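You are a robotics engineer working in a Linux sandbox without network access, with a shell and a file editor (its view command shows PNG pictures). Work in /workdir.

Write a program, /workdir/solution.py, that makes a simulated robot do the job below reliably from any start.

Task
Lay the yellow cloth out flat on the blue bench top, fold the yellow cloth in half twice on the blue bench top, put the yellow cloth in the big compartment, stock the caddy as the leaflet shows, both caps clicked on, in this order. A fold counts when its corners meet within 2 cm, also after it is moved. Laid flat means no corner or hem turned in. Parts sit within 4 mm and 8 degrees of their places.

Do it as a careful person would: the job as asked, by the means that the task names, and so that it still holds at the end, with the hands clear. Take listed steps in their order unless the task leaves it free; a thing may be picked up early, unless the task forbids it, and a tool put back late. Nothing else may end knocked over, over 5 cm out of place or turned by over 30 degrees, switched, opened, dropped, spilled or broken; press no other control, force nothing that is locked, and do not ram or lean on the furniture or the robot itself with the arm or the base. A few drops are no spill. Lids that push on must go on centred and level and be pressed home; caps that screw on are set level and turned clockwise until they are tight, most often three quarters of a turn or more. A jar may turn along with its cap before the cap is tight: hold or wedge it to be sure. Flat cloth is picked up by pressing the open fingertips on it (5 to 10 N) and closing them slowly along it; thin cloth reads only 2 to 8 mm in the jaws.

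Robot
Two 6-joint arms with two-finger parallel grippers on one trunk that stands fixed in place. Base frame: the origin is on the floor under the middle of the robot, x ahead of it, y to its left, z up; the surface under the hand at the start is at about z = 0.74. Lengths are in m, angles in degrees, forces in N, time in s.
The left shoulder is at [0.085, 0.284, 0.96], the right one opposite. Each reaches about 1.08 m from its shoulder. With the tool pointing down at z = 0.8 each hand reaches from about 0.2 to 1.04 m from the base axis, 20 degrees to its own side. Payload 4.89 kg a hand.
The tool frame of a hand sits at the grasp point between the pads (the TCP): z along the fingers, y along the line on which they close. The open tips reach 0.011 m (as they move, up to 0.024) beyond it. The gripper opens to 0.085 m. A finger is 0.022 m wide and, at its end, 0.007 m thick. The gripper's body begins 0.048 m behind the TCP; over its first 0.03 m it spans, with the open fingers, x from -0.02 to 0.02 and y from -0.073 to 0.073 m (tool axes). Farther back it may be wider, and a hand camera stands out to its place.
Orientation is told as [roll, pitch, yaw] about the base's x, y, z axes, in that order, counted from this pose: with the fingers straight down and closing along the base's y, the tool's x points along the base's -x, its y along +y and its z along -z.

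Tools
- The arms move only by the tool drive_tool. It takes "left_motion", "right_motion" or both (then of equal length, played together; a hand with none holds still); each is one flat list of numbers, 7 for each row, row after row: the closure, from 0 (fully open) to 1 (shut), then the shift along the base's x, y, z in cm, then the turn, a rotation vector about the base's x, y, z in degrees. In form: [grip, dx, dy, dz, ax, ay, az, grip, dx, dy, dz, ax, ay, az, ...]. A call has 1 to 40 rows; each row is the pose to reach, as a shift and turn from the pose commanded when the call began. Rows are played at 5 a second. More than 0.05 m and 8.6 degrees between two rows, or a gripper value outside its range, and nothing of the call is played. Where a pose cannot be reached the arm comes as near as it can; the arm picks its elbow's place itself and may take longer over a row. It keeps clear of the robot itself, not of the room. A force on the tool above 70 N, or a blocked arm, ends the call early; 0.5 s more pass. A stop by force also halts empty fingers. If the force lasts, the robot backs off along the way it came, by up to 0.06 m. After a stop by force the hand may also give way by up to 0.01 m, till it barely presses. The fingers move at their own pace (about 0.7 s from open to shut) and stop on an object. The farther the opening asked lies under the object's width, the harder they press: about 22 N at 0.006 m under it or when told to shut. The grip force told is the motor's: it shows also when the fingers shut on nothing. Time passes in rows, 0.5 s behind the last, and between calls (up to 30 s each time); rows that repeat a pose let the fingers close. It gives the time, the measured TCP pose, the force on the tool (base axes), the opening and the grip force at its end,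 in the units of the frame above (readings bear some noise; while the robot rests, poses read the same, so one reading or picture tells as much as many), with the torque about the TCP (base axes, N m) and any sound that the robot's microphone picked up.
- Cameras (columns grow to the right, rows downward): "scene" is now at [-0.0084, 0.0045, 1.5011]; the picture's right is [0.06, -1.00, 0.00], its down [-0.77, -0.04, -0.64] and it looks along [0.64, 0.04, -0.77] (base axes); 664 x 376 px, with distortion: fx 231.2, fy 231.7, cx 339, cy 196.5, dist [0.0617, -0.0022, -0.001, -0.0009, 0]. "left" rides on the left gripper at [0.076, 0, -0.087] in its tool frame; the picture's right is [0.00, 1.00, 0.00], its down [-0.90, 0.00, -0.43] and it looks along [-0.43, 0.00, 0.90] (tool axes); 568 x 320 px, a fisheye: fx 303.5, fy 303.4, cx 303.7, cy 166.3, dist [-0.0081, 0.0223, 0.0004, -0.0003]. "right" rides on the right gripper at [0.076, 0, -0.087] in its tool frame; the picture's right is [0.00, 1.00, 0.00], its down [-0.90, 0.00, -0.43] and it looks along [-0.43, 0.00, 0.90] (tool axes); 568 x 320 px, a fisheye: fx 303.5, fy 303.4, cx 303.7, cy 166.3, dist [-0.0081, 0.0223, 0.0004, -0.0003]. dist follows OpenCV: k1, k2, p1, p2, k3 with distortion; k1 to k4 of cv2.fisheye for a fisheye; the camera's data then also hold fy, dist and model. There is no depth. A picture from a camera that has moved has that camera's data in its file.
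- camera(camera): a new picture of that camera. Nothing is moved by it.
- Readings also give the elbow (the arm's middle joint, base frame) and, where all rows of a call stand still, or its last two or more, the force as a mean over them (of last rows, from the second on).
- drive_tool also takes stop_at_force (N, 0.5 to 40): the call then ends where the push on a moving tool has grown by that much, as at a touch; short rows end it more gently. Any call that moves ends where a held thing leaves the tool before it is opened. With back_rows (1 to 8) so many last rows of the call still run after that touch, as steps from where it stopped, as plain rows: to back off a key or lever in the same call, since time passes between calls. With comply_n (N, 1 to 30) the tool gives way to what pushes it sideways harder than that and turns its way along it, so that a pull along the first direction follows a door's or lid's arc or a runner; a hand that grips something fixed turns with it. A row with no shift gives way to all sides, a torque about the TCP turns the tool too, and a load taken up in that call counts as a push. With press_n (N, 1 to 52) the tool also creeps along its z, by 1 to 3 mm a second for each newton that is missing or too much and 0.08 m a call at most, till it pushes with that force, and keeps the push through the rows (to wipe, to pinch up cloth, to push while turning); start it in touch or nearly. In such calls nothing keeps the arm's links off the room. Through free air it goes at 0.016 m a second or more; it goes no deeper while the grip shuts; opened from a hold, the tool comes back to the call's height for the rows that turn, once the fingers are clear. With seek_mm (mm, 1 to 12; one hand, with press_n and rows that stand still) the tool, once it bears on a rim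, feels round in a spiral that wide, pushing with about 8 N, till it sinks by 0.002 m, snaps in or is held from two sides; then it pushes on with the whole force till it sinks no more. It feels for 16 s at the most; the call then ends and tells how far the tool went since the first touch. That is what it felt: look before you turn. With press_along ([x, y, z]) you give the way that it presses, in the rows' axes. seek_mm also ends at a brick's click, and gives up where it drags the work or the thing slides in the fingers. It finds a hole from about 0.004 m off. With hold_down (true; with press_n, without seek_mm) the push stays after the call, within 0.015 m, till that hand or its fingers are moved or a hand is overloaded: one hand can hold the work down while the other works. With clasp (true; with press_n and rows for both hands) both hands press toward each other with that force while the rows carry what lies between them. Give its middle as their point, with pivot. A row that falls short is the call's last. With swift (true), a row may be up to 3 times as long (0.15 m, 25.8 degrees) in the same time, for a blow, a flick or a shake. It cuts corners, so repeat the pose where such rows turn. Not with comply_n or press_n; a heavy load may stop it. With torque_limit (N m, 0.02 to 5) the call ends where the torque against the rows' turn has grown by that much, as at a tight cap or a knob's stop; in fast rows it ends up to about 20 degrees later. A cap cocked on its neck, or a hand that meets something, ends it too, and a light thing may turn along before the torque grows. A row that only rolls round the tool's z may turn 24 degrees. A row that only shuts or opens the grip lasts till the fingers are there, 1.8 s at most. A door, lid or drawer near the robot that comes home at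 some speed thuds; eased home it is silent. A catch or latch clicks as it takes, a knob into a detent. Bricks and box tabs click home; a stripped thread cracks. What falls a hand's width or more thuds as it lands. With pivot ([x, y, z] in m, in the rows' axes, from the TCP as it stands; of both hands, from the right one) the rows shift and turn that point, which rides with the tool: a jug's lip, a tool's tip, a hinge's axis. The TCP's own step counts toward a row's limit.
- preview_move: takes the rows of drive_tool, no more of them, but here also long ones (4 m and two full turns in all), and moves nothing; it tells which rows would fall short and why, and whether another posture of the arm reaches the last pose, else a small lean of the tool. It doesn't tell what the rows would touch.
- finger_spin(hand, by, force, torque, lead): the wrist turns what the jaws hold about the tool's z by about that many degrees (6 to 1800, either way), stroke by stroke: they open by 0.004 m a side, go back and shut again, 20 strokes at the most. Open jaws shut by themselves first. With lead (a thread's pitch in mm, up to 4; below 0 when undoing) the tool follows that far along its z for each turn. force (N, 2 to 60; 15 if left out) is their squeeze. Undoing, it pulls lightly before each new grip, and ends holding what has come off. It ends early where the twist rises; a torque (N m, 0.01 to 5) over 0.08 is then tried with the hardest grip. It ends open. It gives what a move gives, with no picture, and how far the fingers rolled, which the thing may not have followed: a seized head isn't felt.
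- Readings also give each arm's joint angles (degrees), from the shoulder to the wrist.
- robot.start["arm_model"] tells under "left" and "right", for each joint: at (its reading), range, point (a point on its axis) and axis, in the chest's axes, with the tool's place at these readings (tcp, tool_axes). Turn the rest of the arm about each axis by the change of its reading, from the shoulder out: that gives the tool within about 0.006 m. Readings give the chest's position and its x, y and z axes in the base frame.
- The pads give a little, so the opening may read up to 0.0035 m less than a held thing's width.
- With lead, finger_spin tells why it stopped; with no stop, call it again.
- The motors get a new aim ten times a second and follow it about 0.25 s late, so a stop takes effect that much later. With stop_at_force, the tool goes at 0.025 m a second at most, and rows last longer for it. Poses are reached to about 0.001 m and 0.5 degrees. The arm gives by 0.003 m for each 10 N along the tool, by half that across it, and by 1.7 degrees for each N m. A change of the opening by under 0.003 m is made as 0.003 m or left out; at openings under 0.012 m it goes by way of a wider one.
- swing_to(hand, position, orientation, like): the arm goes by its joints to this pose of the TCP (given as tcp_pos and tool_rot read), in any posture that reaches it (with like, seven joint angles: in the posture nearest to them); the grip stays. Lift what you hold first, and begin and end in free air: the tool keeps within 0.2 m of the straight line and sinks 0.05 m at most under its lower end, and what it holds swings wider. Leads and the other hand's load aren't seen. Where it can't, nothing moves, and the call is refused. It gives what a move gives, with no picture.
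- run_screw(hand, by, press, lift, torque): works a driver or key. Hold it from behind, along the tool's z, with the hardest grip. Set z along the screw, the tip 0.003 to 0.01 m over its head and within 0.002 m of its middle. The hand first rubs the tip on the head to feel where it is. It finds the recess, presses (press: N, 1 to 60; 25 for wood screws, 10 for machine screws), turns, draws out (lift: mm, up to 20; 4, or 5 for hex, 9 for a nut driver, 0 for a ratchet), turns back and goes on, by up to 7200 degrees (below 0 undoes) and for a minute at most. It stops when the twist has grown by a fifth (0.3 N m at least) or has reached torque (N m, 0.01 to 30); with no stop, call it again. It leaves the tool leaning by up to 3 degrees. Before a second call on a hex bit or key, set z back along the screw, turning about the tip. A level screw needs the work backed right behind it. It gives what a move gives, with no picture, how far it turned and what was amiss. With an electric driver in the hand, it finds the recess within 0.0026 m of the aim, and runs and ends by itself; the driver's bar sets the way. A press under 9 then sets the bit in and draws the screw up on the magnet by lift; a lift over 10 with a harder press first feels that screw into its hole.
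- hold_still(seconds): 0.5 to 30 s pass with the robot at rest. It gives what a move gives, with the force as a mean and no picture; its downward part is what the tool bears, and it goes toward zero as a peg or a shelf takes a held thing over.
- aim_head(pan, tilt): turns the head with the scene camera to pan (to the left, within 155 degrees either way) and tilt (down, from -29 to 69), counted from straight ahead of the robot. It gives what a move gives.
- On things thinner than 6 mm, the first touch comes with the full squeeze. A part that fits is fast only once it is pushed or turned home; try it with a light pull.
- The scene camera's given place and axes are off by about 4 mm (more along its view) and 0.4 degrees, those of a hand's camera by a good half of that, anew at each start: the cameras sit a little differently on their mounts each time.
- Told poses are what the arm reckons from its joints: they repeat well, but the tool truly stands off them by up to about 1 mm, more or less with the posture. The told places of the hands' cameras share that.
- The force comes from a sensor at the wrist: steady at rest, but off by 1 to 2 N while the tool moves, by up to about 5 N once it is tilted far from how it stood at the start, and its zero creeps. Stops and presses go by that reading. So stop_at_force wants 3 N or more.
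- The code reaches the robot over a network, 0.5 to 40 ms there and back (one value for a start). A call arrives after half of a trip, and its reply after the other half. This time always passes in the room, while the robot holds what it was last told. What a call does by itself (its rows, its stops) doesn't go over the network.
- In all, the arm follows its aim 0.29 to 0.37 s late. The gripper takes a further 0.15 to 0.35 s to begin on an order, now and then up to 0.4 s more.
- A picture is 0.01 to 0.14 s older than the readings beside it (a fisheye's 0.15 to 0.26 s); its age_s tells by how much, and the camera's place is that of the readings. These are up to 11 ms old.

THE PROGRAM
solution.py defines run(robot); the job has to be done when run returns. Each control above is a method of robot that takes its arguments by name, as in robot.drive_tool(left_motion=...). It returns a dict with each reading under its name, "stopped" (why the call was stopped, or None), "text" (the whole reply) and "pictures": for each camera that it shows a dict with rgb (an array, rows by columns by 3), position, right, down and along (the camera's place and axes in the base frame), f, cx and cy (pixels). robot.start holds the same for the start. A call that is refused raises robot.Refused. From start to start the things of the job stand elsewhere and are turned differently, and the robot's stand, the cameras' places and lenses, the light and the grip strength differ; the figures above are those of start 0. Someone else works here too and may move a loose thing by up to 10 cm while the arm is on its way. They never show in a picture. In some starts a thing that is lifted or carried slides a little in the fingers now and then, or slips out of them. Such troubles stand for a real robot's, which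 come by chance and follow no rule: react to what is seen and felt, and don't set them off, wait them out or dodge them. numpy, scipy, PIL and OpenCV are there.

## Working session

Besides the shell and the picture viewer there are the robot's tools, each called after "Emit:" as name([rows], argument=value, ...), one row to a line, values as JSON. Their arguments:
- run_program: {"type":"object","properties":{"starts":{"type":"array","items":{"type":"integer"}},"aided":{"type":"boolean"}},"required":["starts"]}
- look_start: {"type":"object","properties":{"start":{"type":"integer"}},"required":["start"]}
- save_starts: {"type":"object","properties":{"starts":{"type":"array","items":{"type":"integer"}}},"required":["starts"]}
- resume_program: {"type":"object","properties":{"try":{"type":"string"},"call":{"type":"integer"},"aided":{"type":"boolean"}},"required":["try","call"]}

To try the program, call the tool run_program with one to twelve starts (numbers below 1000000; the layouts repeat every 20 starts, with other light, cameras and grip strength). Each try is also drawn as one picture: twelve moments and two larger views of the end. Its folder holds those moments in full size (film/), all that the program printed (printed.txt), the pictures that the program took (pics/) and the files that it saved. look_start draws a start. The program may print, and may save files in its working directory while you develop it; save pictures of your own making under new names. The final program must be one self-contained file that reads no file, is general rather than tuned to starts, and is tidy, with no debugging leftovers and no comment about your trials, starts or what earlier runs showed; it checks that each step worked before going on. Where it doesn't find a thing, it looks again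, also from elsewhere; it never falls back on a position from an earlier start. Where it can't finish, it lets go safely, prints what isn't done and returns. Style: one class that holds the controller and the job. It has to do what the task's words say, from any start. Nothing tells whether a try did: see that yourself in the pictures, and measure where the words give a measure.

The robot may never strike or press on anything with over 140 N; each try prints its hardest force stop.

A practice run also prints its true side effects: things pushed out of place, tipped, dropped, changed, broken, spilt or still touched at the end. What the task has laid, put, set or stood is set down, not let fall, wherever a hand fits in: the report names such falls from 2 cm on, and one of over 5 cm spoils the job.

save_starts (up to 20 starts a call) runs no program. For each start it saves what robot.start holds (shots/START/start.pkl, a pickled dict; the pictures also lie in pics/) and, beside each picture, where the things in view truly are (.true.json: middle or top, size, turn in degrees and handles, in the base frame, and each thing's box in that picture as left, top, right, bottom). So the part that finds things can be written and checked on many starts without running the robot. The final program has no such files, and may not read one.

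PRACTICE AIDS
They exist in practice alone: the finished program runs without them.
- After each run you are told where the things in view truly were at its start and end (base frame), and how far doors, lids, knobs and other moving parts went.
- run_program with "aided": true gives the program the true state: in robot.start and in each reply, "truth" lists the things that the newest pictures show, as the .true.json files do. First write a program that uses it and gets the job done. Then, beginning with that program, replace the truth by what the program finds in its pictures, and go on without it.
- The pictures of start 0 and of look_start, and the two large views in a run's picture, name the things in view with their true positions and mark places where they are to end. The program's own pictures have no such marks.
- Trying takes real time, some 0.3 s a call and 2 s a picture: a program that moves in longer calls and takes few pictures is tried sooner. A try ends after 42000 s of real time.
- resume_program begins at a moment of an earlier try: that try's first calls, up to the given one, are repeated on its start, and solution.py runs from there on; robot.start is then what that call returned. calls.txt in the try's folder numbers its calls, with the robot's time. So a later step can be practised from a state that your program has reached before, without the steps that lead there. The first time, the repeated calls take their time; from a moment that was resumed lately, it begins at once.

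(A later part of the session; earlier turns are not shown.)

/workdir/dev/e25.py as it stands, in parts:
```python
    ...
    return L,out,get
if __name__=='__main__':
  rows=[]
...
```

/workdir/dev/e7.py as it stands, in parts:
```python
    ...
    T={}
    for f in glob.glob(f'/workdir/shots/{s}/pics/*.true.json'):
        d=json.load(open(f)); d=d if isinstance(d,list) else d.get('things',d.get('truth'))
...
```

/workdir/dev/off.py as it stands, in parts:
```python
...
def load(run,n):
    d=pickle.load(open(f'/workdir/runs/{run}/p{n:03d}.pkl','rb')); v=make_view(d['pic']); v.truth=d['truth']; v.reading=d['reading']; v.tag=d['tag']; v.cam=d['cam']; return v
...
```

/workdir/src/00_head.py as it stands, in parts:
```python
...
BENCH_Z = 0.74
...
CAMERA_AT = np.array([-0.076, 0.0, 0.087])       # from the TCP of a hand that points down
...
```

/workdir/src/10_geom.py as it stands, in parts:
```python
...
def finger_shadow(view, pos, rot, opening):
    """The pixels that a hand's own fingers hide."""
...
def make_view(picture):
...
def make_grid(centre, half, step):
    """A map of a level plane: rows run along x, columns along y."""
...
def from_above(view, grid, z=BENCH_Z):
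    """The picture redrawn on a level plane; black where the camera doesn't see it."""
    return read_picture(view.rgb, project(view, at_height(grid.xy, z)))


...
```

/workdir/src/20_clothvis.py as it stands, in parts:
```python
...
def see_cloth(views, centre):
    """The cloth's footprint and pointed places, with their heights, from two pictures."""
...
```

```bash
cd /workdir && cat src/20_clothvis.py && cat build.sh && cat runs/070_start201/pics/028_left.json && ls src dev | head -150 | tr '\n' ' '
```

```text
# ---------------------------------------------------------------- seeing the cloth

def yellowness(rgb):
    """Above 0 on yellow, about 0 on grey and below 0 on blue, whatever the brightness."""
    r, g, b = np.moveaxis(rgb, -1, 0)
    return (np.minimum(r, g) - b) / (r + g + b + 30)


def is_bench(rgb, blueness=0.055):
    r, g, b = np.moveaxis(rgb, -1, 0)
    return ((b - r) / (r + g + b + 30) > blueness) & (g > r) & (b > 25)


def cloth_mask(rgb, step):
    """The cloth in a picture from above with cells of this size."""
    smooth = cv2.GaussianBlur(rgb, (0, 0), max(0.5, 0.0008 / step))
    yellow = yellowness(smooth)
    hue = smooth[..., 1] / (smooth[..., 0] + 1)
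    parts = [m for m in blobs((yellow > 0.17) & (hue > 0.55), 0.0006 / step ** 2) if np.median(hue[m]) > 0.62]
    if not parts:
        return np.zeros(yellow.shape, bool)
    main = max(parts, key=lambda m: m.sum() * min(np.median(hue[m]) - 0.6, 0.1))
    near = grown(main, max(1, 0.003 / step))
    return ndimage.binary_fill_holes(main | (near & (yellow > 0.09)))


def outline(grid, mask):
    """The mask's outer edge, anticlockwise, with a point every millimetre."""
    found = cv2.findContours(mask.astype(np.uint8), cv2.RETR_EXTERNAL, cv2.CHAIN_APPROX_NONE)[0]
    edge = max(found, key=len)[:, 0, ::-1] * grid.step + grid.corner
    edge = ndimage.gaussian_filter1d(edge, 1.0, axis=0, mode="wrap")
    if np.sum(edge[:, 0] * np.roll(edge[:, 1], -1) - edge[:, 1] * np.roll(edge[:, 0], -1)) < 0:
        edge = edge[::-1]
    edge = np.vstack([edge, edge[:1]])
    run = np.r_[0, np.cumsum(np.linalg.norm(np.diff(edge, axis=0), axis=1))]
    marks = np.arange(0, run[-1], 0.001)
    return np.stack([np.interp(marks, run, edge[:, k]) for k in range(2)], -1)


def fit_line(points):
    """A line through the points: a point on it, its direction (first to last) and the worst miss."""
    middle = points.mean(0)
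    direction = np.linalg.eigh((points - middle).T @ (points - middle))[1][:, 1]
    direction = direction * np.sign(direction @ (points[-1] - points[0]) + 1e-12)
    return middle, direction, float(np.abs((points - middle) @ across(direction)).max())


def crossing(p, u, q, v):
    return p + u * ((q - p) @ across(v)) / (u @ across(v) + 1e-12)


def outline_corners(edge, bare):
    """The pointed places of an outline. bare(points) tells where the cloth is seen to end."""
    count, span = len(edge), 10
    back, forth = unit(np.roll(edge, span, 0) - edge), unit(np.roll(edge, -span, 0) - edge)
    angle = np.degrees(np.arctan2(forth[:, 0] * back[:, 1] - forth[:, 1] * back[:, 0], (back * forth).sum(1))) % 360
    outside = edge + 0.005 * unit((np.roll(edge, -2, 0) - np.roll(edge, 2, 0)) @ [[0, -1], [1, 0]])
    free = bare(outside) > 0.5
    corners = []
    for i in np.flatnonzero((angle < 140) & (angle <= ndimage.minimum_filter1d(angle, 17, mode="wrap"))):
        if free[(i + np.arange(-9, 10)) % count].mean() < 0.75:
            continue
        arms = []
        for side in (1, -1):
            points = edge[(i + side * np.arange(3, 28)) % count]
            length = 9
            while length + 3 < len(points) and fit_line(points[:length + 3])[2] < 0.001 + 0.012 * length / 1000:
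                length += 3
            arms.append(fit_line(points[:length])[:2])
        (p, u), (q, v) = arms
        opening = math.degrees(math.atan2(across(u) @ v, u @ v)) % 360
        tip = crossing(p, u, q, v) if 25 < opening < 155 else edge[i]
        blunt = float(np.linalg.norm(edge[(i + np.arange(-6, 7)) % count] - tip, axis=1).min())
        corners.append(SimpleNamespace(at=tip if blunt < 0.004 else edge[i], inward=unit(u + v), angle=opening))
    return corners


def picture_corners(view, grid):
    """The cloth's mask, where there is none for sure, and its outline's corners, as one picture shows them."""
    mask = cloth_mask(from_above(view, grid), grid.step)
    bare = (read_picture(view.valid, project(view, at_height(grid.xy, BENCH_Z))) > 0.9) & ~mask
    return mask, bare, outline_corners(outline(grid, mask), lambda p: read_map(grid, bare, p)) if mask.any() else []


def sight_lines_meet(first, p, second, q):
    """Where the lines from two cameras to points of the bench come closest, and how close."""
    u, v = unit(xyz(p, BENCH_Z) - first.origin), unit(xyz(q, BENCH_Z) - second.origin)
    s, t = np.linalg.lstsq(np.stack([u, -v], 1), second.origin - first.origin, rcond=None)[0]
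    a, b = first.origin + s * u, second.origin + t * v
    return (a + b) / 2, dist(a, b)


def see_cloth(views, centre):
    """The cloth's footprint and pointed places, with their heights, from two pictures."""
    grid = make_grid(centre, 0.3, 0.001)
    (mask_a, bare_a, corners_a), (mask_b, bare_b, corners_b) = (picture_corners(v, grid) for v in views)
    parts = blobs((mask_a | mask_b) & ~bare_a & ~bare_b, 1500)
    if not parts:
        return None
    pairs = []
    for a, b in itertools.product(corners_a, corners_b):
        point, miss = sight_lines_meet(views[0], a.at, views[1], b.at)
        height = point[2] - BENCH_Z
        if miss < 0.004 and -0.008 < height < 0.06 and a.inward @ b.inward > 0.75:
            pairs.append((miss + 0.05 * abs(height), a, b, point))
    corners, used = [], set()
    for _, a, b, point in sorted(pairs, key=lambda pair: pair[0]):
        if id(a) not in used and id(b) not in used:
            used |= {id(a), id(b)}
            corners.append(SimpleNamespace(at=point[:2], inward=unit(a.inward + b.inward),
                                           odds=true_corner_odds((a.angle + b.angle) / 2, point[2] - BENCH_Z)))
    mask, edge = parts[0], outline(grid, parts[0])
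    centre = grid.xy[mask].mean(0)
    for angle in range(0, 360, 30):
        tip = edge[np.argmax(edge @ way(angle))]
        if all(dist(tip, corner.at) > 0.03 for corner in corners):
            near = grid.xy[mask & (np.linalg.norm(grid.xy - tip, axis=-1) < 0.03)]
            corners.append(SimpleNamespace(at=tip, inward=unit(near.mean(0) - tip), odds=0.0))
    return SimpleNamespace(grid=grid, mask=mask, edge=edge, corners=corners, centre=centre, quad=fit_quad(edge),
                           spread=mask.sum() * (grid.step / CLOTH) ** 2)


def true_corner_odds(angle, height):
    """How likely a pointed place is one of the cloth's own corners: those tend to be sharp and to lie low."""
    return 1 / (1 + math.exp(0.055 * (angle - 90) + 260 * np.clip(height, 0, 0.012) - 1.1))


def fit_quad(edge):
    """Four straight sides for an outline: their corners, anticlockwise, and how far the outline strays from them."""
    corners = cv2.boxPoints(cv2.minAreaRect(np.float32(1000 * edge))).astype(float) / 1000
    if across(corners[1] - corners[0]) @ (corners[2] - corners[1]) < 0:
        corners = corners[::-1]
    for _ in range(2):
        lines = []
        for a, b in zip(corners, np.roll(corners, -1, 0)):
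            along, inward = seen_from(np.r_[a, heading(b - a)], edge).T
            points = edge[(np.abs(along / dist(a, b) - 0.5) < 0.4) & (np.abs(inward) < 0.03)]
            if len(points) < 0.5 * dist(a, b) / 0.001:
                return None
            lines.append(fit_line(points))
        corners = np.array([crossing(*before[:2], *line[:2]) for before, line in zip(lines[-1:] + lines, lines)])
    return SimpleNamespace(corners=corners, sides=np.linalg.norm(np.roll(corners, -1, 0) - corners, axis=1),
                           wavy=max(line[2] for line in lines),
                           blunt=np.linalg.norm(edge - corners[:, None], axis=-1).min(1))


def corners_from(cloth, facing):
    """The corners of the cloth's outline, anticlockwise, beginning with the side that faces a direction."""
    corners = cloth.quad.corners
    return np.roll(corners, -np.argmax(unit(np.roll(corners, -1, 0) - corners) @ across(facing)), 0)


def reach_of(cloth, start, direction, breadth=0.012):
    """Where the cloth ends on a track that leads from a place in a direction."""
    along, aside = seen_from(np.r_[start, heading(direction)], cloth.edge).T
    return start + along[np.abs(aside) < max(breadth, np.abs(aside).min() + 0.004)].max() * direction


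def drift_seen(view, end, direction):
    """How far the cloth's outline has gone in a direction from where it ended, as a picture shows it; nil where it doesn't."""
    track = np.arange(-0.016, 0.016, 0.0002)[:, None] * direction
    yellow = yellowness(read_picture(view.rgb, project(view, at_height(end + track, BENCH_Z + 0.002)))) > 0.1
    return track[np.flatnonzero(yellow).max()] if yellow.any() and not yellow[-1] else np.zeros(2)


def is_flat(cloth, leeway):
    """Tells if the cloth lies flat, no corner or hem turned in; the more leeway, the more its tips may curl."""
    quad = cloth.quad
    return (quad is not None and cloth.spread > 0.992 - 0.003 * leeway
            and quad.sides.min() > CLOTH - 0.007 - 0.001 * leeway and np.ptp(quad.sides) < 0.01 + 0.0008 * leeway
            and quad.blunt.max() < 0.0065 + 0.0013 * leeway and quad.wavy < 0.0045 + 0.001 * leeway)


def is_halved(cloth):
    """Tells if the outline is that of a cloth folded once; the end that overhangs the bench may droop."""
    quad = cloth.quad
    if quad is None or quad.wavy > 0.014:
        return False
    excess = np.sort(quad.sides) - CLOTH * np.array([0.5, 0.5, 1, 1])
    return -0.02 < excess.min() and excess.max() < 0.017


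def is_quartered(cloth, raised=0.0):
    """Tells if the outline is as square and as small as corners that meet leave it; lying raised, it looks larger."""
    quad = cloth.quad
    return (quad is not None and quad.wavy < 0.007 and np.ptp(quad.sides) < 0.02
            and abs(quad.sides.max() / (1 + raised / SURVEY_HEIGHT) - CLOTH / 2) < 0.013)


def runs_along(cloth, a, b):
    """The share of the straight line between two places that follows the cloth's outline."""
    line = np.linspace(a, b, 20)
    return float((np.linalg.norm(line[:, None] - cloth.edge[::3], axis=-1).min(1) < 0.009).mean())


def has_moved(cloth, view, spot):
    """Tells if a picture shows the cloth's outline near a spot elsewhere than it was."""
    grid = make_grid(spot, 0.08, 0.002)
    top, was = from_above(view, grid, BENCH_Z + 0.003), read_map(cloth.grid, cloth.mask, grid.xy) > 0.5
    seen = read_picture(view.valid, project(view, at_height(grid.xy, BENCH_Z + 0.003))) > 0.9
    return bool(shrunk(seen & np.where(was, is_bench(top), yellowness(top) > 0.17), 3).sum() > 25)
#!/bin/sh
cd /workdir
cat src/*.py > solution.py
[ -n "$1" ] && cat dev/tail.py dev/common.py "$1" >> solution.py
python3 -m py_compile solution.py && echo built $(wc -l < solution.py) lines; date
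{"position": [0.2564, 0.3066, 1.067], "right": [-0.0027, 1.0, -0.0026], "down": [0.9014, 0.0035, 0.4329], "along": [0.4329, -0.0011, -0.9014], "f": 303.5, "cx": 303.7, "cy": 166.3, "fy": 303.4, "dist": [-0.0081, 0.0223, 0.0004, -0.0003], "model": "fisheye", "age_s": 0.24}dev: base.py cam.py common.py cv.py e1.py e10.py e11.py e12.py e13.py e14.py e15.py e16.py e17.py e18.py e19.py e2.py e20.py e21.py e22.py e23.py e24.py e25.py e26.py e27.py e28.py e29.py e3.py e30.py e31.py e4.py e5.py e6.py e7.py e8.py e9.py ed.py fv.py hv.py jaw.py jaw2.py kin.py mont.py off.py pm.py pm2.py rs.sh showc.py sm.py sm2.py sm3.py sv.py sw.py tail.py th.py tv.py v37.py x1.py x10.py x11.py x12.py x13.py x14.py x15.py x16.py x17.py x18.py x19.py x2.py x20.py x21.py x22.py x23.py x24.py x25.py x26.py x27.py x28.py x29.py x3.py x30.py x31.py x32.py x33.py x34.py x35.py x36.py x37.py x4.py x5.py x6.py x7.py x8.py x9.py  src: 00_head.py 10_geom.py 20_clothvis.py 25_caddyvis.py 30_parts.py 40_motion.py 50_cloth.py 60_stock.py 80_job.py 90_main.py 
```

```bash
cd /workdir && cat src/10_geom.py && cat src/40_motion.py && cat dev/off.py | head -40
```

```text
# ---------------------------------------------------------------- geometry

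def unit(v):
    v = np.asarray(v, float)
    return v / (np.linalg.norm(v, axis=-1, keepdims=True) + 1e-12)


def dist(a, b):
    return float(np.linalg.norm(np.asarray(a, float) - b))


def xyz(xy, z):
    return np.array([xy[0], xy[1], z], float)


def heading(v):
    return math.degrees(math.atan2(v[1], v[0]))


def way(degrees):
    return np.array([math.cos(math.radians(degrees)), math.sin(math.radians(degrees))])


def across(v):
    """The plane vector v turned a quarter to the left."""
    return np.array([-v[1], v[0]])


def wrap(degrees, period=360.0):
    return (degrees + period / 2) % period - period / 2


def placed(frame, local):
    """Points given in a frame (x, y, yaw), in the base's axes."""
    local = np.asarray(local, float)
    return frame[:2] + local[..., :1] * way(frame[2]) + local[..., 1:2] * way(frame[2] + 90)


def seen_from(frame, points):
    """Points of the base's plane in a frame's own axes."""
    return (np.asarray(points)[..., :2] - frame[:2]) @ np.array([way(frame[2]), way(frame[2] + 90)]).T


def yawed(degrees):
    return Rotation.from_euler("z", degrees, degrees=True)


def pitched(degrees):
    return Rotation.from_euler("y", degrees, degrees=True)


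def yaw_of(rot):
    return wrap(heading(rot.apply([0, 1, 0])) - 90)


def rectangle(half, step=0.004):
    """Points round a rectangle about the origin."""
    corners = np.array([(1, 1), (-1, 1), (-1, -1), (1, -1), (1, 1)]) * half
    return np.vstack([np.linspace(a, b, round(dist(a, b) / step), endpoint=False) for a, b in zip(corners, corners[1:])])


def bezier(*points, count=16):
    """Points along the smooth curve that these points steer."""
    shares, order = np.linspace(0, 1, count)[:, None], len(points) - 1
    return sum(math.comb(order, k) * shares ** k * (1 - shares) ** (order - k) * point for k, point in enumerate(points))


def at_height(points, z):
    return np.insert(np.asarray(points, float), 2, z, -1)


def leaned(rot, toward, degrees):
    """rot, tipped so that the fingers point by so many degrees toward a direction in the plane."""
    axis = np.cross(-UP, xyz(unit(toward[:2]), 0))
    return Rotation.from_rotvec(axis * degrees, degrees=True) * rot


def closure(opening):
    return float(np.clip(1 - opening / FULL_OPENING, 0, 1))


def tip_reach(opening):
    """How far the fingertips reach beyond the TCP; they swing on an arc as they open."""
    return 0.0245 - 0.057 + math.sqrt(0.057 ** 2 - (opening / 2 - 0.0055) ** 2)


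def hand_boxes(opening):
    """Boxes (low corner, high corner) that cover a hand that points down, from its TCP."""
    half, tip = opening / 2, -tip_reach(opening)
    boxes = [(0.011, half + 0.008, 0.0, 0.005), (0.011, half + 0.016, 0.005, 0.035), (0.02, half + 0.028, 0.035, 0.048),
             (0.02, min(half + 0.045, 0.073), 0.048, 0.062), (0.02, 0.073, 0.062, 0.098), (0.045, 0.073, 0.098, 0.13),
             (0.05, 0.05, 0.13, 0.33)]
    camera = (-0.105, -0.03, 0.061), (-0.04, 0.03, 0.125)
    return np.array([((-x, -y, tip + low), (x, y, tip + high)) for x, y, low, high in boxes] + [camera])


def hand_points(pos, rot, opening, count=2):
    shares = np.array(list(itertools.product(np.linspace(0, 1, count), repeat=3)))
    return pos + rot.apply(np.vstack([low + shares * (high - low) for low, high in hand_boxes(opening)]))


def hand_clearance(points, pos, rot, opening):
    """How far a hand keeps from some points."""
    local, boxes = rot.inv().apply(points - pos)[:, None], hand_boxes(opening)
    return float(np.linalg.norm(np.maximum(np.maximum(boxes[:, 0] - local, local - boxes[:, 1]), 0), axis=-1).min())


def arm_heading(hand, wrist):
    """The direction of the plane in which the arm stands when its wrist is at this place."""
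    wrist = wrist - ARM_BASE[hand]
    aside = math.asin(WRIST_ASIDE / max(np.hypot(*wrist[:2]), WRIST_ASIDE))
    return heading(wrist) + SIDE[hand] * math.degrees(aside)


def wrist_joints(hand, pos, rot):
    """The three joints behind a hand at this pose, from its wrist to the forearm's end."""
    fingers = rot.apply(-UP)
    wrist = pos - TOOL_LENGTH * fingers
    normal = xyz(way(arm_heading(hand, wrist) + 90), 0)
    link = wrist - WRIST_LINK * unit(np.cross(fingers, normal))
    return wrist, link, link + SIDE[hand] * WRIST_ASIDE * normal


def arm_clearance(points, hand, pos, rot, opening):
    """How far a hand, its wrist and the forearm's end keep from some points."""
    wrist, link, joint = wrist_joints(hand, pos, rot)
    spine = np.vstack([np.linspace(wrist, link, 5), np.linspace(link, joint + 0.2 * (joint - link), 8)])
    return min(hand_clearance(points, pos, rot, opening), np.linalg.norm(points[:, None] - spine, axis=-1).min() - WRIST_RADIUS)


def arm_slack(hand, pos, rot):
    """How far the arm is from being stretched out, or from meeting the body, with the tool at this pose."""
    wrist, _, joint = wrist_joints(hand, pos, rot)
    return min(ARM_LENGTH - dist(joint, ARM_BASE[hand]), dist(wrist[:2], ARM_BASE[hand][:2]) - 0.262 + 0.22 * (pos[2] - 0.78))


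def within_reach(hand, pos, rot, toward=None, slack=0.015):
    """rot, leaned away from the arm's base (or toward a direction) or back as little as the reach needs."""
    if toward is None:
        toward = pos - ARM_BASE[hand] if dist(pos[:2], ARM_BASE[hand][:2]) > 0.55 else way(180)
    best = -np.inf, rot
    for degrees in range(0, 60, 2):
        turn = leaned(rot, toward, degrees)
        best = max(best, (arm_slack(hand, pos, turn), turn), key=lambda choice: choice[0])
        if best[0] >= slack:
            break
    return best[1]


def tips_at(hand, tip, rot):
    """The pose that has the shut fingertips at a place, leaning as far as the reach needs."""
    rot = within_reach(hand, tip + TIP * rot.apply(UP), rot, slack=0.02)
    return tip + TIP * rot.apply(UP), rot


def tips_over(hand, tip, rot):
    """Like tips_at, but raised by as much as a leaning hand's lower fingertip sinks when it opens a little."""
    rot = tips_at(hand, tip, rot)[1]
    return tips_at(hand, tip + 0.012 * np.abs(rot.inv().apply(UP)[:2]).sum() * UP, rot)


def lay_stations(ends, rots, forward, path, aside=0.0):
    """The hands' poses along a way of laying the cloth down, which leads forward to {hand: its end}."""
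    return [{hand: tips_at(hand, xyz(end - back * forward + [0, aside], BENCH_Z + up), leaned(rots[hand], -forward, lean))
             for hand, end in ends.items()} for back, up, lean in path]


def scooping(facing, lean, twist=0):
    """The rotation of a hand that leans over and points at a side of the cloth; a twist raises its camera."""
    return leaned(yawed(heading(facing) - 90), -facing, lean) * yawed(twist)


def lower_tip_at(tip, rot, opening):
    """The pose and closure of a scooping hand that has its lower fingertip at a place."""
    return tip + rot.apply([0, -max(opening, 0.006) / 2, tip_reach(max(opening, 0.011))]), rot, closure(opening)


def hem_scoop(hem, openings=(0.082,), path=HEM_SCOOP):
    """The right hand's stations for getting in under the halved cloth's end."""
    return [{"right": lower_tip_at(xyz(hem + [0, aside], BENCH_Z + up), scooping(way(STRIP_HEADING), 52, 12), opening)}
            for aside, up in path for opening in openings]


def fold_scoop(corner, middle, facing, lean):
    """The left hand's stations for getting in under the corner of the outer fold and along it to its middle."""
    tips = [xyz(corner + [0, aside], BENCH_Z + up) for aside, up in FOLD_SCOOP]
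    dip = [{"left": lower_tip_at(tip, scooping(way(92), lean), 0.032 / math.sin(math.radians(lean)))} for tip in tips]
    return dip + [{"left": lower_tip_at(tips[-1] + xyz(middle - corner, 0), scooping(facing, lean), 0.045)}]


# ---------------------------------------------------------------- cameras

def finger_shadow(view, pos, rot, opening):
    """The pixels that a hand's own fingers hide."""
    shadow = np.zeros(view.rgb.shape[:2], np.uint8)
    half, tip = opening / 2, -tip_reach(opening)
    pieces = ([(0.011, half, half + 0.0075, tip), (0.011, half, half + 0.012, tip + 0.036)],
              [(0.013, half + 0.002, half + 0.022, tip + 0.035), (0.018, half, half + 0.04, tip + 0.06)])
    for side, piece in itertools.product((1, -1), pieces):
        points = [(x, side * y, z) for wide, *ys, z in piece for x in (-wide, wide) for y in ys]
        cv2.fillConvexPoly(shadow, cv2.convexHull(np.int32(project(view, pos + rot.apply(points)).round())), 1)
    return grown(shadow, 2)


def make_view(picture):
    u, _, vt = np.linalg.svd(np.array([picture["right"], picture["down"], picture["along"]], float))
    return SimpleNamespace(
        rgb=np.asarray(picture["rgb"], np.float32), origin=np.array(picture["position"], float),
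        axes=u @ vt, focal=np.array([picture["f"], picture.get("fy", picture["f"])], float),
        centre=np.array([picture["cx"], picture["cy"]], float),
        dist=np.r_[np.array(picture.get("dist", []), float), np.zeros(5)][:5],
        fisheye=picture.get("model") == "fisheye", valid=np.ones(np.shape(picture["rgb"])[:2], np.float32))


def project(view, points):
    x, y, z = np.moveaxis((np.asarray(points, float) - view.origin) @ view.axes.T, -1, 0)
    k = view.dist
    if view.fisheye:
        r = np.hypot(x, y) + 1e-12
        angle = np.arctan2(r, z)
        scale = angle * np.polyval([k[3], k[2], k[1], k[0], 1], angle ** 2) / r
        u, v = x * scale, y * scale
    else:
        x, y = x / np.maximum(z, 1e-3), y / np.maximum(z, 1e-3)
        r2 = np.minimum(x * x + y * y, 9.0)
        scale = np.polyval([k[4], k[1], k[0], 1], r2)
        u = x * scale + 2 * k[2] * x * y + k[3] * (r2 + 2 * x * x)
        v = y * scale + 2 * k[3] * x * y + k[2] * (r2 + 2 * y * y)
    return np.stack([u, v], -1) * view.focal + view.centre


def trimmed(view, trim):
    """The view with its camera shifted and turned a little, in the camera's own axes."""
    return SimpleNamespace(**{**vars(view), "origin": view.origin + trim[:3] @ view.axes,
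                              "axes": Rotation.from_rotvec(trim[3:]).as_matrix() @ view.axes})


def read_picture(image, uv, outside=0.0):
    """The values of a picture, or of a map of its size, at a row or a table of pixels."""
    values = cv2.remap(image, np.float32(uv).reshape(-1, uv.shape[-2], 2), None, cv2.INTER_LINEAR, borderValue=outside)
    return values.reshape(uv.shape[:-1] + image.shape[2:])


def make_grid(centre, half, step):
    """A map of a level plane: rows run along x, columns along y."""
    half = np.broadcast_to(np.asarray(half, float), 2)
    shape = tuple(int(n) for n in np.round(2 * half / step))
    corner = np.asarray(centre[:2], float) - half + step / 2
    return SimpleNamespace(corner=corner, step=step, shape=shape,
                           xy=corner + step * np.moveaxis(np.indices(shape), 0, -1))


def read_map(grid, image, xy, outside=0.0):
    cells = (np.asarray(xy, float) - grid.corner) / grid.step
    values = ndimage.map_coordinates(np.asarray(image, np.float32), cells.reshape(-1, 2).T, order=1, cval=outside)
    return values.reshape(cells.shape[:-1])


def from_above(view, grid, z=BENCH_Z):
    """The picture redrawn on a level plane; black where the camera doesn't see it."""
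    return read_picture(view.rgb, project(view, at_height(grid.xy, z)))


def blobs(mask, least=1):
    """The connected parts of a mask, largest first."""
    labels, count = ndimage.label(mask)
    sizes = np.bincount(labels.ravel(), minlength=count + 1)[1:]
    return [labels == k + 1 for k in np.argsort(-sizes) if sizes[k] >= least]


def disc(radius):
    radius = int(round(radius))
    return cv2.getStructuringElement(cv2.MORPH_ELLIPSE, (2 * radius + 1, 2 * radius + 1))


def grown(mask, radius):
    return cv2.dilate(mask.astype(np.uint8), disc(radius)) > 0


def shrunk(mask, radius):
    return cv2.erode(mask.astype(np.uint8), disc(radius)) > 0


class CaddyJob:
    """The controller of both arms and the job that they do."""

    def __init__(self, robot):
        self.robot = robot
        self.reading = robot.start
        self.pos, self.rot = {}, {}
        self.grip = {hand: closure(self.gap(hand)) if self.gap(hand) > 0.01 else 1.0 for hand in HANDS}
        for hand in HANDS:
            self.adopt_measured_pose(hand)
        self.clicks = 0
        self.trim = {hand: np.zeros(6) for hand in HANDS}
        self.white = None
        self.caddy = self.tray = None
        self.parts, self.stocked = {}, set()
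        self.free_grid = make_grid((0.7, 0.0), (0.55, 0.8), 0.004)
        self.free = np.zeros(self.free_grid.shape, bool)
        self.zone = self.bench_edge = self.cloth_at = None
        self.laid_toward, self.lays = np.zeros(2), iter(range(LAYS))

    # ------------------------------------------------------------ readings

    def gap(self, hand):
        return self.reading[hand + "_finger_gap"]

    def force(self, hand):
        return np.array(self.reading[hand + "_wrist_force"], float)

    def measured(self, hand):
        return (np.array(self.reading[hand + "_tcp_pos"], float),
                Rotation.from_euler("xyz", self.reading[hand + "_tool_rot"], degrees=True))

    def adopt_measured_pose(self, hand):
        """Take the commanded pose from the readings, allowing for how the arm gives under a push."""
        pos, self.rot[hand] = self.measured(hand)
        force, fingers = self.force(hand), self.rot[hand].apply(-UP)
        give = 0.00015 * (force + fingers * (force @ fingers))
        self.pos[hand] = pos - give if np.linalg.norm(force) > 2.5 else pos

    def look(self, camera):
        view = make_view(self.robot.camera(camera=camera)["pictures"][camera])
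        if camera in HANDS:
            view = trimmed(view, self.trim[camera])
            view.valid = np.float32(~finger_shadow(view, *self.measured(camera), self.gap(camera)))
        if self.zone is None:
            top = cv2.GaussianBlur(from_above(view, self.free_grid), (0, 0), 0.6)
            self.free |= is_bench(top) | grown(cloth_mask(top, self.free_grid.step), 2)
        return view

    # ------------------------------------------------------------ moving

    def motion(self, hand, rows):
        return [float(number) for grip, pos, rot in rows
                for number in (grip, *(100 * (pos - self.pos[hand])), *(rot * self.rot[hand].inv()).as_rotvec(degrees=True))]

    def drive(self, rows, **options):
        """Play rows of (closure, position, rotation) for one or both hands; tells if all were played."""
        count = max(map(len, rows.values()))
        for first in range(0, count, 40):
            motions = {}
            for hand, poses in rows.items():
                poses = (poses + poses[-1:] * count)[first:min(first + 40, count)]
                motions[hand + "_motion"] = self.motion(hand, poses)
                self.grip[hand], self.pos[hand], self.rot[hand] = poses[-1]
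            self.reading = self.robot.drive_tool(**motions, **options)
            self.clicks += any(sound in str(self.reading.get("heard")) for sound in ("snap", "click"))
            cut_short = bool(self.reading["stopped"])
            for hand in rows:
                pos, rot = self.measured(hand)
                off, turned = dist(pos, self.pos[hand]), math.degrees((rot * self.rot[hand].inv()).magnitude())
                loaded = np.linalg.norm(self.force(hand)) > 2.5
                cut_short |= "press_n" not in options and (off > 0.008 + 0.01 * loaded or turned > 4)
                cut_short |= "approached as far as" in self.reading["text"]
                if cut_short or "press_n" in options or (not loaded and (off > 0.0015 or turned > 0.8)):
                    self.adopt_measured_pose(hand)
            if cut_short:
                for hand in rows:
                    self.adopt_measured_pose(hand)
                return False
        return True

    def rows_through(self, stations, step=0.04):
        """Rows that lead the hands together through stations, each {hand: (position, rotation, closure)}."""
        now = {hand: (self.pos[hand], self.rot[hand], self.grip[hand]) for hand in set().union(*stations)}
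        rows = {hand: [] for hand in now}
        for station in stations:
            goal = {hand: tuple(old if new is None else new
                                for old, new in itertools.zip_longest(now[hand], station.get(hand, ())))
                    for hand in now}
            turn = {hand: (goal[hand][1] * now[hand][1].inv()).as_rotvec(degrees=True) for hand in now}
            count = max(math.ceil(max(dist(goal[hand][0], now[hand][0]) / step, np.linalg.norm(turn[hand]) / 8, 0.5))
                        for hand in now)
            for hand, share in itertools.product(now, np.arange(1, count + 1) / count):
                rows[hand].append((goal[hand][2], now[hand][0] + share * (goal[hand][0] - now[hand][0]),
                                   Rotation.from_rotvec(share * turn[hand], degrees=True) * now[hand][1]))
            now = goal
        return rows

    def follow(self, *stations, step=0.04, **options):
        """Lead the hands through stations; tells if they got to the last one."""
        return self.drive(self.rows_through(stations, step), **options)

    def move(self, hand, pos=None, rot=None, grip=None, **options):
        return self.follow({hand: (pos, rot, grip)}, **options)

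    def route(self, goals, height):
        """Stations that take the hands up to a safe height, across and down to {hand: (position, rotation, closure)}."""
        stations = [{} for _ in range(4)]
        for hand, (pos, rot, *grip) in goals.items():
            ends = [(xyz(p, max(p[2], height)), r) for p, r in ((self.pos[hand], self.rot[hand]), (pos, rot))]
            yaws = [wrap(yaw_of(r) - arm_heading(hand, p)) + arm_heading(hand, p) for p, r in ends]
            leans = [(yawed(-yaw) * r).as_rotvec() for yaw, (_, r) in zip(yaws, ends)]
            for station, share in zip(stations, np.linspace(0, 1, 4)):
                place, yaw, lean = ((1 - share) * a + share * b for a, b in ((ends[0][0], ends[1][0]), yaws, leans))
                turn = within_reach(hand, place, yawed(yaw) * Rotation.from_rotvec(lean))
                station[hand] = (place, turn, *grip) if share else (place, turn)
        return stations + [goals, goals]

    def can_follow(self, stations):
        """Tells if the arms can pass through stations without meeting each other or the body."""
        motions = {hand + "_motion": self.motion(hand, [(0.5, *station[hand][:2]) for station in stations]) for hand in stations[0]}
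        return "fall short" not in self.robot.preview_move(**motions)["text"]

    def draw_back(self, hand, height):
        """Bring a hand a little toward its own shoulder, away from the other one and from the end of its reach."""
        home = xyz(ARM_BASE[hand][:2] + [0.4, 0.0], max(self.pos[hand][2], height))
        gently = {"step": 0.01, "stop_at_force": 12}
        self.move(hand, self.pos[hand] + 0.02 * UP + 0.02 * unit(home - self.pos[hand]), **gently)
        self.move(hand, xyz(self.pos[hand], home[2]), **gently)
        self.move(hand, self.pos[hand] + min(0.15, dist(home, self.pos[hand])) * unit(home - self.pos[hand]), **gently)

    def travel(self, goals, height):
        """Take the hands to their goals over a safe height; where they are held up, draw back and try again."""
        if self.follow(*self.route(goals, height)):
            return True
        for hand in HANDS:
            self.draw_back(hand, height)
        return all(self.follow(*self.route({hand: goal}, height)) for hand, goal in goals.items())
import sys,glob,pickle,os,importlib.util,numpy as np,cv2
sys.path.insert(0,'/workdir/dev')
from mont import mont
src=''.join(open(f).read() for f in sorted(glob.glob('/workdir/src/*.py')))
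exec(compile(src,'src','exec'))
def load(run,n):
    d=pickle.load(open(f'/workdir/runs/{run}/p{n:03d}.pkl','rb')); v=make_view(d['pic']); v.truth=d['truth']; v.reading=d['reading']; v.tag=d['tag']; v.cam=d['cam']; return v
def nums(run): return [int(os.path.basename(f)[1:-4]) for f in sorted(glob.glob(f'/workdir/runs/{run}/p[0-9]*.pkl'))]
def bgr(a): return np.ascontiguousarray(np.clip(a,0,255).astype(np.uint8)[...,::-1])
def f3(v,n=3): return '['+' '.join(f'{x:.{n}f}' for x in np.ravel(v))+']'
TN={'tube cap':'swab tube cap'}
def true_pose(v,name):
    t=v.truth.get(TN.get(name,name))
    if t is None or t['tilt']>5: return None
    return xyz(t['centre'],t['foot_top_z'][0]),UP
RUNS18=sorted(os.path.basename(d) for d in glob.glob('/workdir/runs/018_*'))
SPOTS=np.array([(0.1,0.03),(0.1,0.0),(0.1,0.06),(0.1,-0.025),(0.06,-0.035),(0.14,-0.035),(0.06,0.028),(0.14,0.028)])
_W={}
def prep(run,n):
    if run not in _W:
        V=[load(run,k) for k in ((2,4,6,8) if run<'019' else [n for n in nums(run)[:14] if 'calibrate' in load(run,n).tag and load(run,n).cam=='left'])]
        f,trim,_=fit_caddy(V,spot_caddy(V[1],(0.62,0.15),0.3),list(HOLES),0.008,True)
        _W[run]=(f,trim,np.median([[np.median(read_picture(v.rgb[...,k],project(trimmed(v,trim),np.insert(placed(f,SPOTS),2,INSERT_TOP,1)))) for k in range(3)] for v in V],0))
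    f,trim,white=_W[run]; v=trimmed(load(run,n),trim); r=v.reading
    v.pos,v.rot,v.gap=np.array(r['left_tcp_pos']),Rotation.from_euler('xyz',r['left_tool_rot'],degrees=True),r['left_finger_gap']
    v.valid=np.float32(~finger_shadow(v,v.pos,v.rot,v.gap))
    return study(v,white)
```

```bash
cd /workdir && cat > dev/cl.py <<'E'
"""offline view of clean runs: surveys"""
import sys,glob,json,os,numpy as np,cv2
sys.path.insert(0,'/workdir/dev')
src=''.join(open(f).read() for f in sorted(glob.glob('/workdir/src/*.py')))
exec(compile(src,'src','exec'))
from PIL import Image
def bgr(a): return np.ascontiguousarray(np.clip(a,0,255).astype(np.uint8)[...,::-1])
def pics(run):
    out=[]
    for f in sorted(glob.glob(f'/workdir/runs/{run}/pics/*.json')):
        if f.endswith('.true.json'): continue
        n,cam=os.path.basename(f)[:-5].split('_')
        d=json.load(open(f)); d['n']=int(n); d['cam']=cam; d['file']=f[:-5]+'.png'
        out.append(d)
    return out
def view(d):
    v=make_view({**d,'rgb':np.array(Image.open(d['file']).convert('RGB'))})
    if d['cam']!='scene':
        # tool axes from the camera's
        r,dn,al=v.axes
        Rc=np.array([[0,1,0],[-0.903,0,-0.429],[-0.429,0,0.903]])
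        T=v.axes.T@Rc   # tool->base
        rot=Rotation.from_matrix(T@np.diag([-1,1,-1]))
        pos=v.origin-rot.apply(CAMERA_AT)
        v.pos,v.rot=pos,rot
        v.valid=np.float32(~finger_shadow(v,pos,rot,0.085))
    return v
def calls(run):
    return [l.split() for l in open(f'/workdir/runs/{run}/calls.txt')]
def surveys(run):
    P=pics(run); out=[]
    cams=[c for c in calls(run) if c[-1]=='camera']
    P=[p for p in P if p['n']>0]
    for p,c in zip(P,cams): p['call'],p['t']=int(c[0]),float(c[1])
    for a,b in zip(P,P[1:]):
        if a['cam']==b['cam']=='right' and a['position'][2]>1.04 and b['position'][2]>1.04 and 0.09<b['position'][0]-a['position'][0]<0.17 and abs(a['position'][1]-b['position'][1])<0.06 and a['along'][2]<-0.9:
            out.append((a,b))
    return out
def cloth_of(a,b):
    va,vb=view(a),view(b)
    h=va.origin[2]-BENCH_Z
    c=(va.origin[:2]+vb.origin[:2])/2+[0,0.21*h]
    return see_cloth([va,vb],c),va,vb,c
def sheet(tiles,cols,name):
    h,w=tiles[0].shape[:2]
    while len(tiles)%cols: tiles.append(np.zeros((h,w,3),np.uint8))
    cv2.imwrite(name,np.vstack([np.hstack(tiles[i:i+cols]) for i in range(0,len(tiles),cols)]))
if __name__=='__main__':
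    tiles=[]
    for run in sys.argv[1:]:
        for k,(a,b) in enumerate(surveys(run)):
            cl,va,vb,c=cloth_of(a,b)
            g=make_grid(c,0.21,0.00165)
            im=bgr(from_above(vb,g))[::-1,::-1].copy()
            q=cl.quad if cl else None
            s=f'{run[-3:]} #{k} call {b["call"]} t {b["t"]:.0f} sp {cl.spread:.3f}' if cl else 'none'
            print(s, '' if q is None else f'sides {np.round(q.sides*1e3)} blunt {np.round(q.blunt*1e3,1)} wavy {q.wavy*1e3:.1f}')
            cv2.putText(im,f'{run[-3:]} #{k} {cl.spread:.2f}' if cl else '',(3,14),0,0.5,(255,255,255),1)
            tiles.append(im)
    sheet(tiles,6,'/workdir/tmp/cl.png')
E
python dev/cl.py 070_start201
```

```text
201 #0 call 34 t 64 sp 0.207 sides [102. 114. 137. 227.] blunt [21.7  2.6 14.3  2.4] wavy 20.2
201 #1 call 56 t 128 sp 0.306 
201 #2 call 74 t 173 sp 0.859 sides [278. 294. 248. 273.] blunt [5.9 7.2 3.4 5.9] wavy 16.3
201 #3 call 94 t 214 sp 1.003 sides [300. 295. 289. 295.] blunt [9.1 3.1 0.6 2. ] wavy 1.5
201 #4 call 114 t 256 sp 1.003 sides [298. 291. 292. 297.] blunt [0.7 0.4 1.3 6.9] wavy 1.6
201 #5 call 138 t 298 sp 0.500 sides [308. 144. 295. 144.] blunt [12.2  9.8  0.5  0.4] wavy 4.7
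201 #6 call 158 t 357 sp 0.260 sides [150. 139. 153. 160.] blunt [13.   1.5  2.5  4.7] wavy 2.6
201 #7 call 162 t 361 sp 0.260 sides [148. 139. 154. 160.] blunt [12.   1.3  2.4  5.7] wavy 2.5
201 #8 call 180 t 403 sp 0.351 
201 #9 call 288 t 656 sp 0.302 sides [229. 142. 183. 159.] blunt [ 1.9 28.8 33.2 22. ] wavy 26.1
201 #10 call 360 t 820 sp 0.375 sides [240. 134. 210. 162.] blunt [ 5.1  9.8 17.4 24.3] wavy 18.0
201 #11 call 412 t 940 sp 0.338 
201 #12 call 432 t 983 sp 0.421 sides [160. 249. 130. 266.] blunt [15.5  8.  19.   9.1] wavy 12.5
201 #13 call 455 t 1030 sp 0.662 sides [254. 209. 267. 229.] blunt [14.5 10.6 17.8 10.6] wavy 8.3
```

View /workdir/tmp/cl.png

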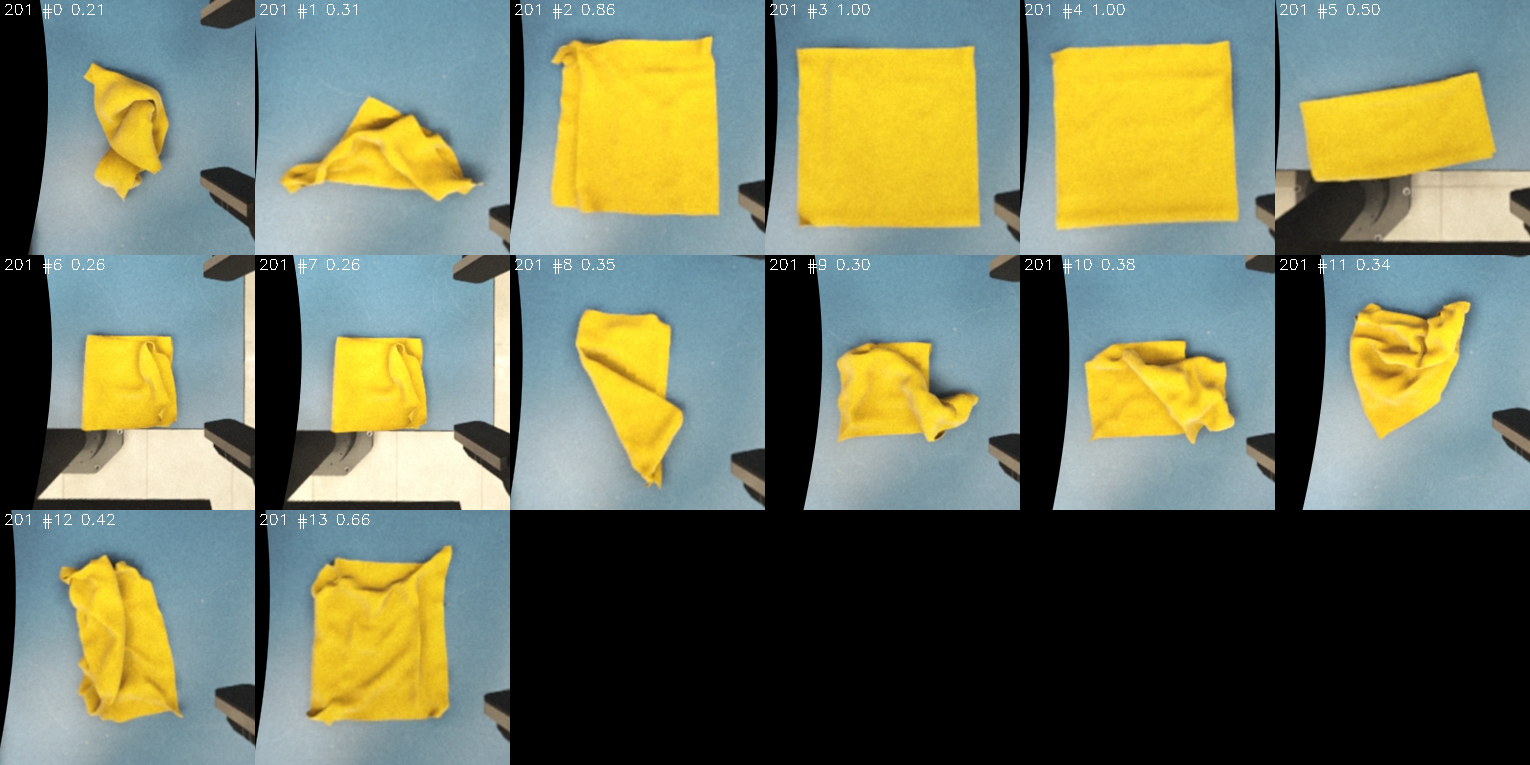

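```bash
cd /workdir && sed -n 160,330p runs/070_start201/calls.txt | awk '{printf "%s:%s:%s ", $1,$2,substr($4,1,3)}'; echo; python - <<'E'
import sys; sys.path.insert(0,'dev')
from cl import *
P=[p for p in pics('070_start201') if p['n']>0]
cams=[c for c in calls('070_start201') if c[-1]=='camera']
for p,c in zip(P,cams):
    if 150<int(c[0])<470: print(c[0],c[1],p['n'],p['cam'],np.round(p['position'],3),np.round(p['along'],2))
E
```

```text
160:358.7:cam 161:360.6:dri 162:360.6:cam 163:360.9:pre 164:361.1:pre 165:361.2:pre 166:365.4:dri 167:370.0:dri 168:371.0:dri 169:372.2:dri 170:375.6:dri 171:376.8:dri 172:380.4:dri 173:385.9:dri 174:392.7:dri 175:395.0:dri 176:396.6:dri 177:401.0:dri 178:401.0:cam 179:402.9:dri 180:402.9:cam 181:403.3:pre 182:410.3:dri 183:411.3:dri 184:412.5:dri 185:416.5:dri 186:417.7:dri 187:422.1:dri 188:423.7:dri 189:424.5:dri 190:424.5:pre 191:424.5:pre 192:424.5:pre 193:424.5:pre 194:424.5:pre 195:424.5:pre 196:426.5:dri 197:435.3:dri 198:437.3:dri 199:438.9:dri 200:445.7:dri 201:445.7:cam 202:448.2:dri 203:448.2:cam 204:448.6:pre 205:452.6:dri 206:453.6:dri 207:454.8:dri 208:461.8:dri 209:463.1:dri 210:467.6:dri 211:471.3:dri 212:472.1:dri 213:473.1:dri 214:479.3:dri 215:480.7:dri 216:482.3:dri 217:486.1:dri 218:486.1:cam 219:487.9:dri 220:488.0:cam 221:488.3:pre 222:494.1:dri 223:495.2:dri 224:496.4:dri 225:503.4:dri 226:504.6:dri 227:508.0:dri 228:509.7:dri 229:510.5:dri 230:510.5:pre 231:512.3:dri 232:520.9:dri 233:522.5:dri 234:524.1:dri 235:529.2:dri 236:529.2:cam 237:531.6:dri 238:531.6:cam 239:535.6:dri 240:539.0:dri 241:540.0:dri 242:541.2:dri 243:543.6:dri 244:544.8:dri 245:548.5:dri 246:550.5:dri 247:557.3:dri 248:558.7:dri 249:560.3:dri 250:563.5:dri 251:563.5:cam 252:566.0:dri 253:566.0:cam 254:566.5:pre 255:572.9:dri 256:573.9:dri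 257:575.1:dri 258:582.1:dri 259:584.0:dri 260:587.8:dri 261:594.9:dri 262:595.7:dri 263:595.8:pre 264:597.6:dri 265:606.2:dri 266:608.2:dri 267:609.8:dri 268:614.2:dri 269:614.2:cam 270:617.3:dri 271:617.3:cam 272:617.7:pre 273:622.3:dri 274:623.3:dri 275:624.5:dri 276:631.5:dri 277:632.7:dri 278:636.7:dri 279:638.0:dri 280:638.9:dri 281:639.6:dri 282:645.9:dri 283:647.9:dri 284:649.5:dri 285:653.9:dri 286:653.9:cam 287:656.4:dri 288:656.4:cam 289:656.7:pre 290:656.8:pre 291:656.8:pre 292:661.4:dri 293:662.4:dri 294:663.6:dri 295:666.5:dri 296:667.7:dri 297:671.5:dri 298:678.3:dri 299:679.1:dri 300:679.1:pre 301:681.0:dri 302:689.6:dri 303:691.0:dri 304:692.6:dri 305:696.4:dri 306:696.4:cam 307:698.9:dri 308:698.9:cam 309:702.8:dri 310:706.2:dri 311:707.2:dri 312:708.4:dri 313:711.0:dri 314:712.2:dri 315:715.9:dri 316:718.1:dri 317:724.9:dri 318:726.3:dri 319:727.9:dri 320:731.1:dri 321:731.1:cam 322:733.6:dri 323:733.6:cam 324:734.1:pre 325:734.1:pre 326:740.6:dri 327:741.6:dri 328:742.8:dri 329:747.6:dri 330:748.8:dri 
151 343.3 184 right [ 0.238 -0.512  0.876] [ 0.34  0.54 -0.77]
156 354.7 189 right [ 0.299 -0.475  1.07 ] [-0.  0. -1.]
158 356.6 191 right [ 0.412 -0.492  1.07 ] [-0.  0. -1.]
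160 358.7 193 right [ 0.306 -0.492  1.07 ] [-0.  0. -1.]
162 360.6 195 right [ 0.411 -0.492  1.07 ] [-0.  0. -1.]
178 401.0 213 right [ 0.534 -0.415  1.24 ] [-0. -0. -1.]
180 402.9 215 right [ 0.635 -0.375  1.193] [-0. -0. -1.]
201 445.7 238 right [ 0.482 -0.416  1.24 ] [ 0. -0. -1.]
203 448.2 240 right [ 0.692 -0.395  1.162] [-0. -0. -1.]
218 486.1 256 right [ 0.483 -0.415  1.24 ] [-0. -0. -1.]
220 488.0 259 right [ 0.551 -0.418  1.24 ] [-0. -0. -1.]
236 529.2 276 right [ 0.482 -0.416  1.24 ] [-0. -0. -1.]
238 531.6 278 right [ 0.699 -0.395  1.163] [-0. -0. -1.]
251 563.5 292 right [ 0.533 -0.416  1.239] [-0. -0. -1.]
253 566.0 294 right [ 0.539 -0.324  1.069] [-0. -0. -1.]
269 614.2 312 right [ 0.483 -0.416  1.24 ] [ 0. -0. -1.]
271 617.3 314 right [ 0.709 -0.405  1.143] [ 0. -0. -1.]
286 653.9 330 right [ 0.484 -0.416  1.239] [-0.01 -0.   -1.  ]
288 656.4 332 right [ 0.574 -0.417  1.104] [-0.01 -0.   -1.  ]
306 696.4 351 right [ 0.483 -0.414  1.24 ] [ 0. -0. -1.]
308 698.9 353 right [ 0.702 -0.412  1.22 ] [-0. -0. -1.]
321 731.1 367 right [ 0.533 -0.416  1.238] [-0. -0. -1.]
323 733.6 369 right [ 0.573 -0.329  1.117] [-0. -0. -1.]
340 776.9 387 right [ 0.482 -0.416  1.241] [ 0.  0. -1.]
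342 779.9 389 right [ 0.724 -0.415  1.214] [ 0.  0. -1.]
358 817.2 406 right [ 0.483 -0.417  1.24 ] [-0.  0. -1.]
360 819.7 408 right [ 0.585 -0.42   1.124] [-0.  0. -1.]
377 853.5 426 right [ 0.483 -0.417  1.24 ] [ 0. -0. -1.]
379 855.9 428 right [ 0.556 -0.409  1.072] [ 0. -0. -1.]
392 892.8 441 right [ 0.532 -0.416  1.24 ] [ 0.01 -0.   -1.  ]
394 895.3 443 right [ 0.54 -0.33  1.07] [ 0.01 -0.   -1.  ]
410 938.0 460 right [ 0.483 -0.416  1.24 ] [ 0. -0. -1.]
412 940.5 462 right [ 0.652 -0.395  1.104] [ 0. -0. -1.]
430 980.6 481 right [ 0.483 -0.416  1.239] [ 0.  0. -1.]
432 983.1 483 right [ 0.628 -0.375  1.174] [ 0.  0. -1.]
453 1027.9 505 right [ 0.483 -0.416  1.24 ] [-0. -0. -1.]
455 1030.4 507 right [ 0.64  -0.405  1.206] [-0. -0. -1.]
```

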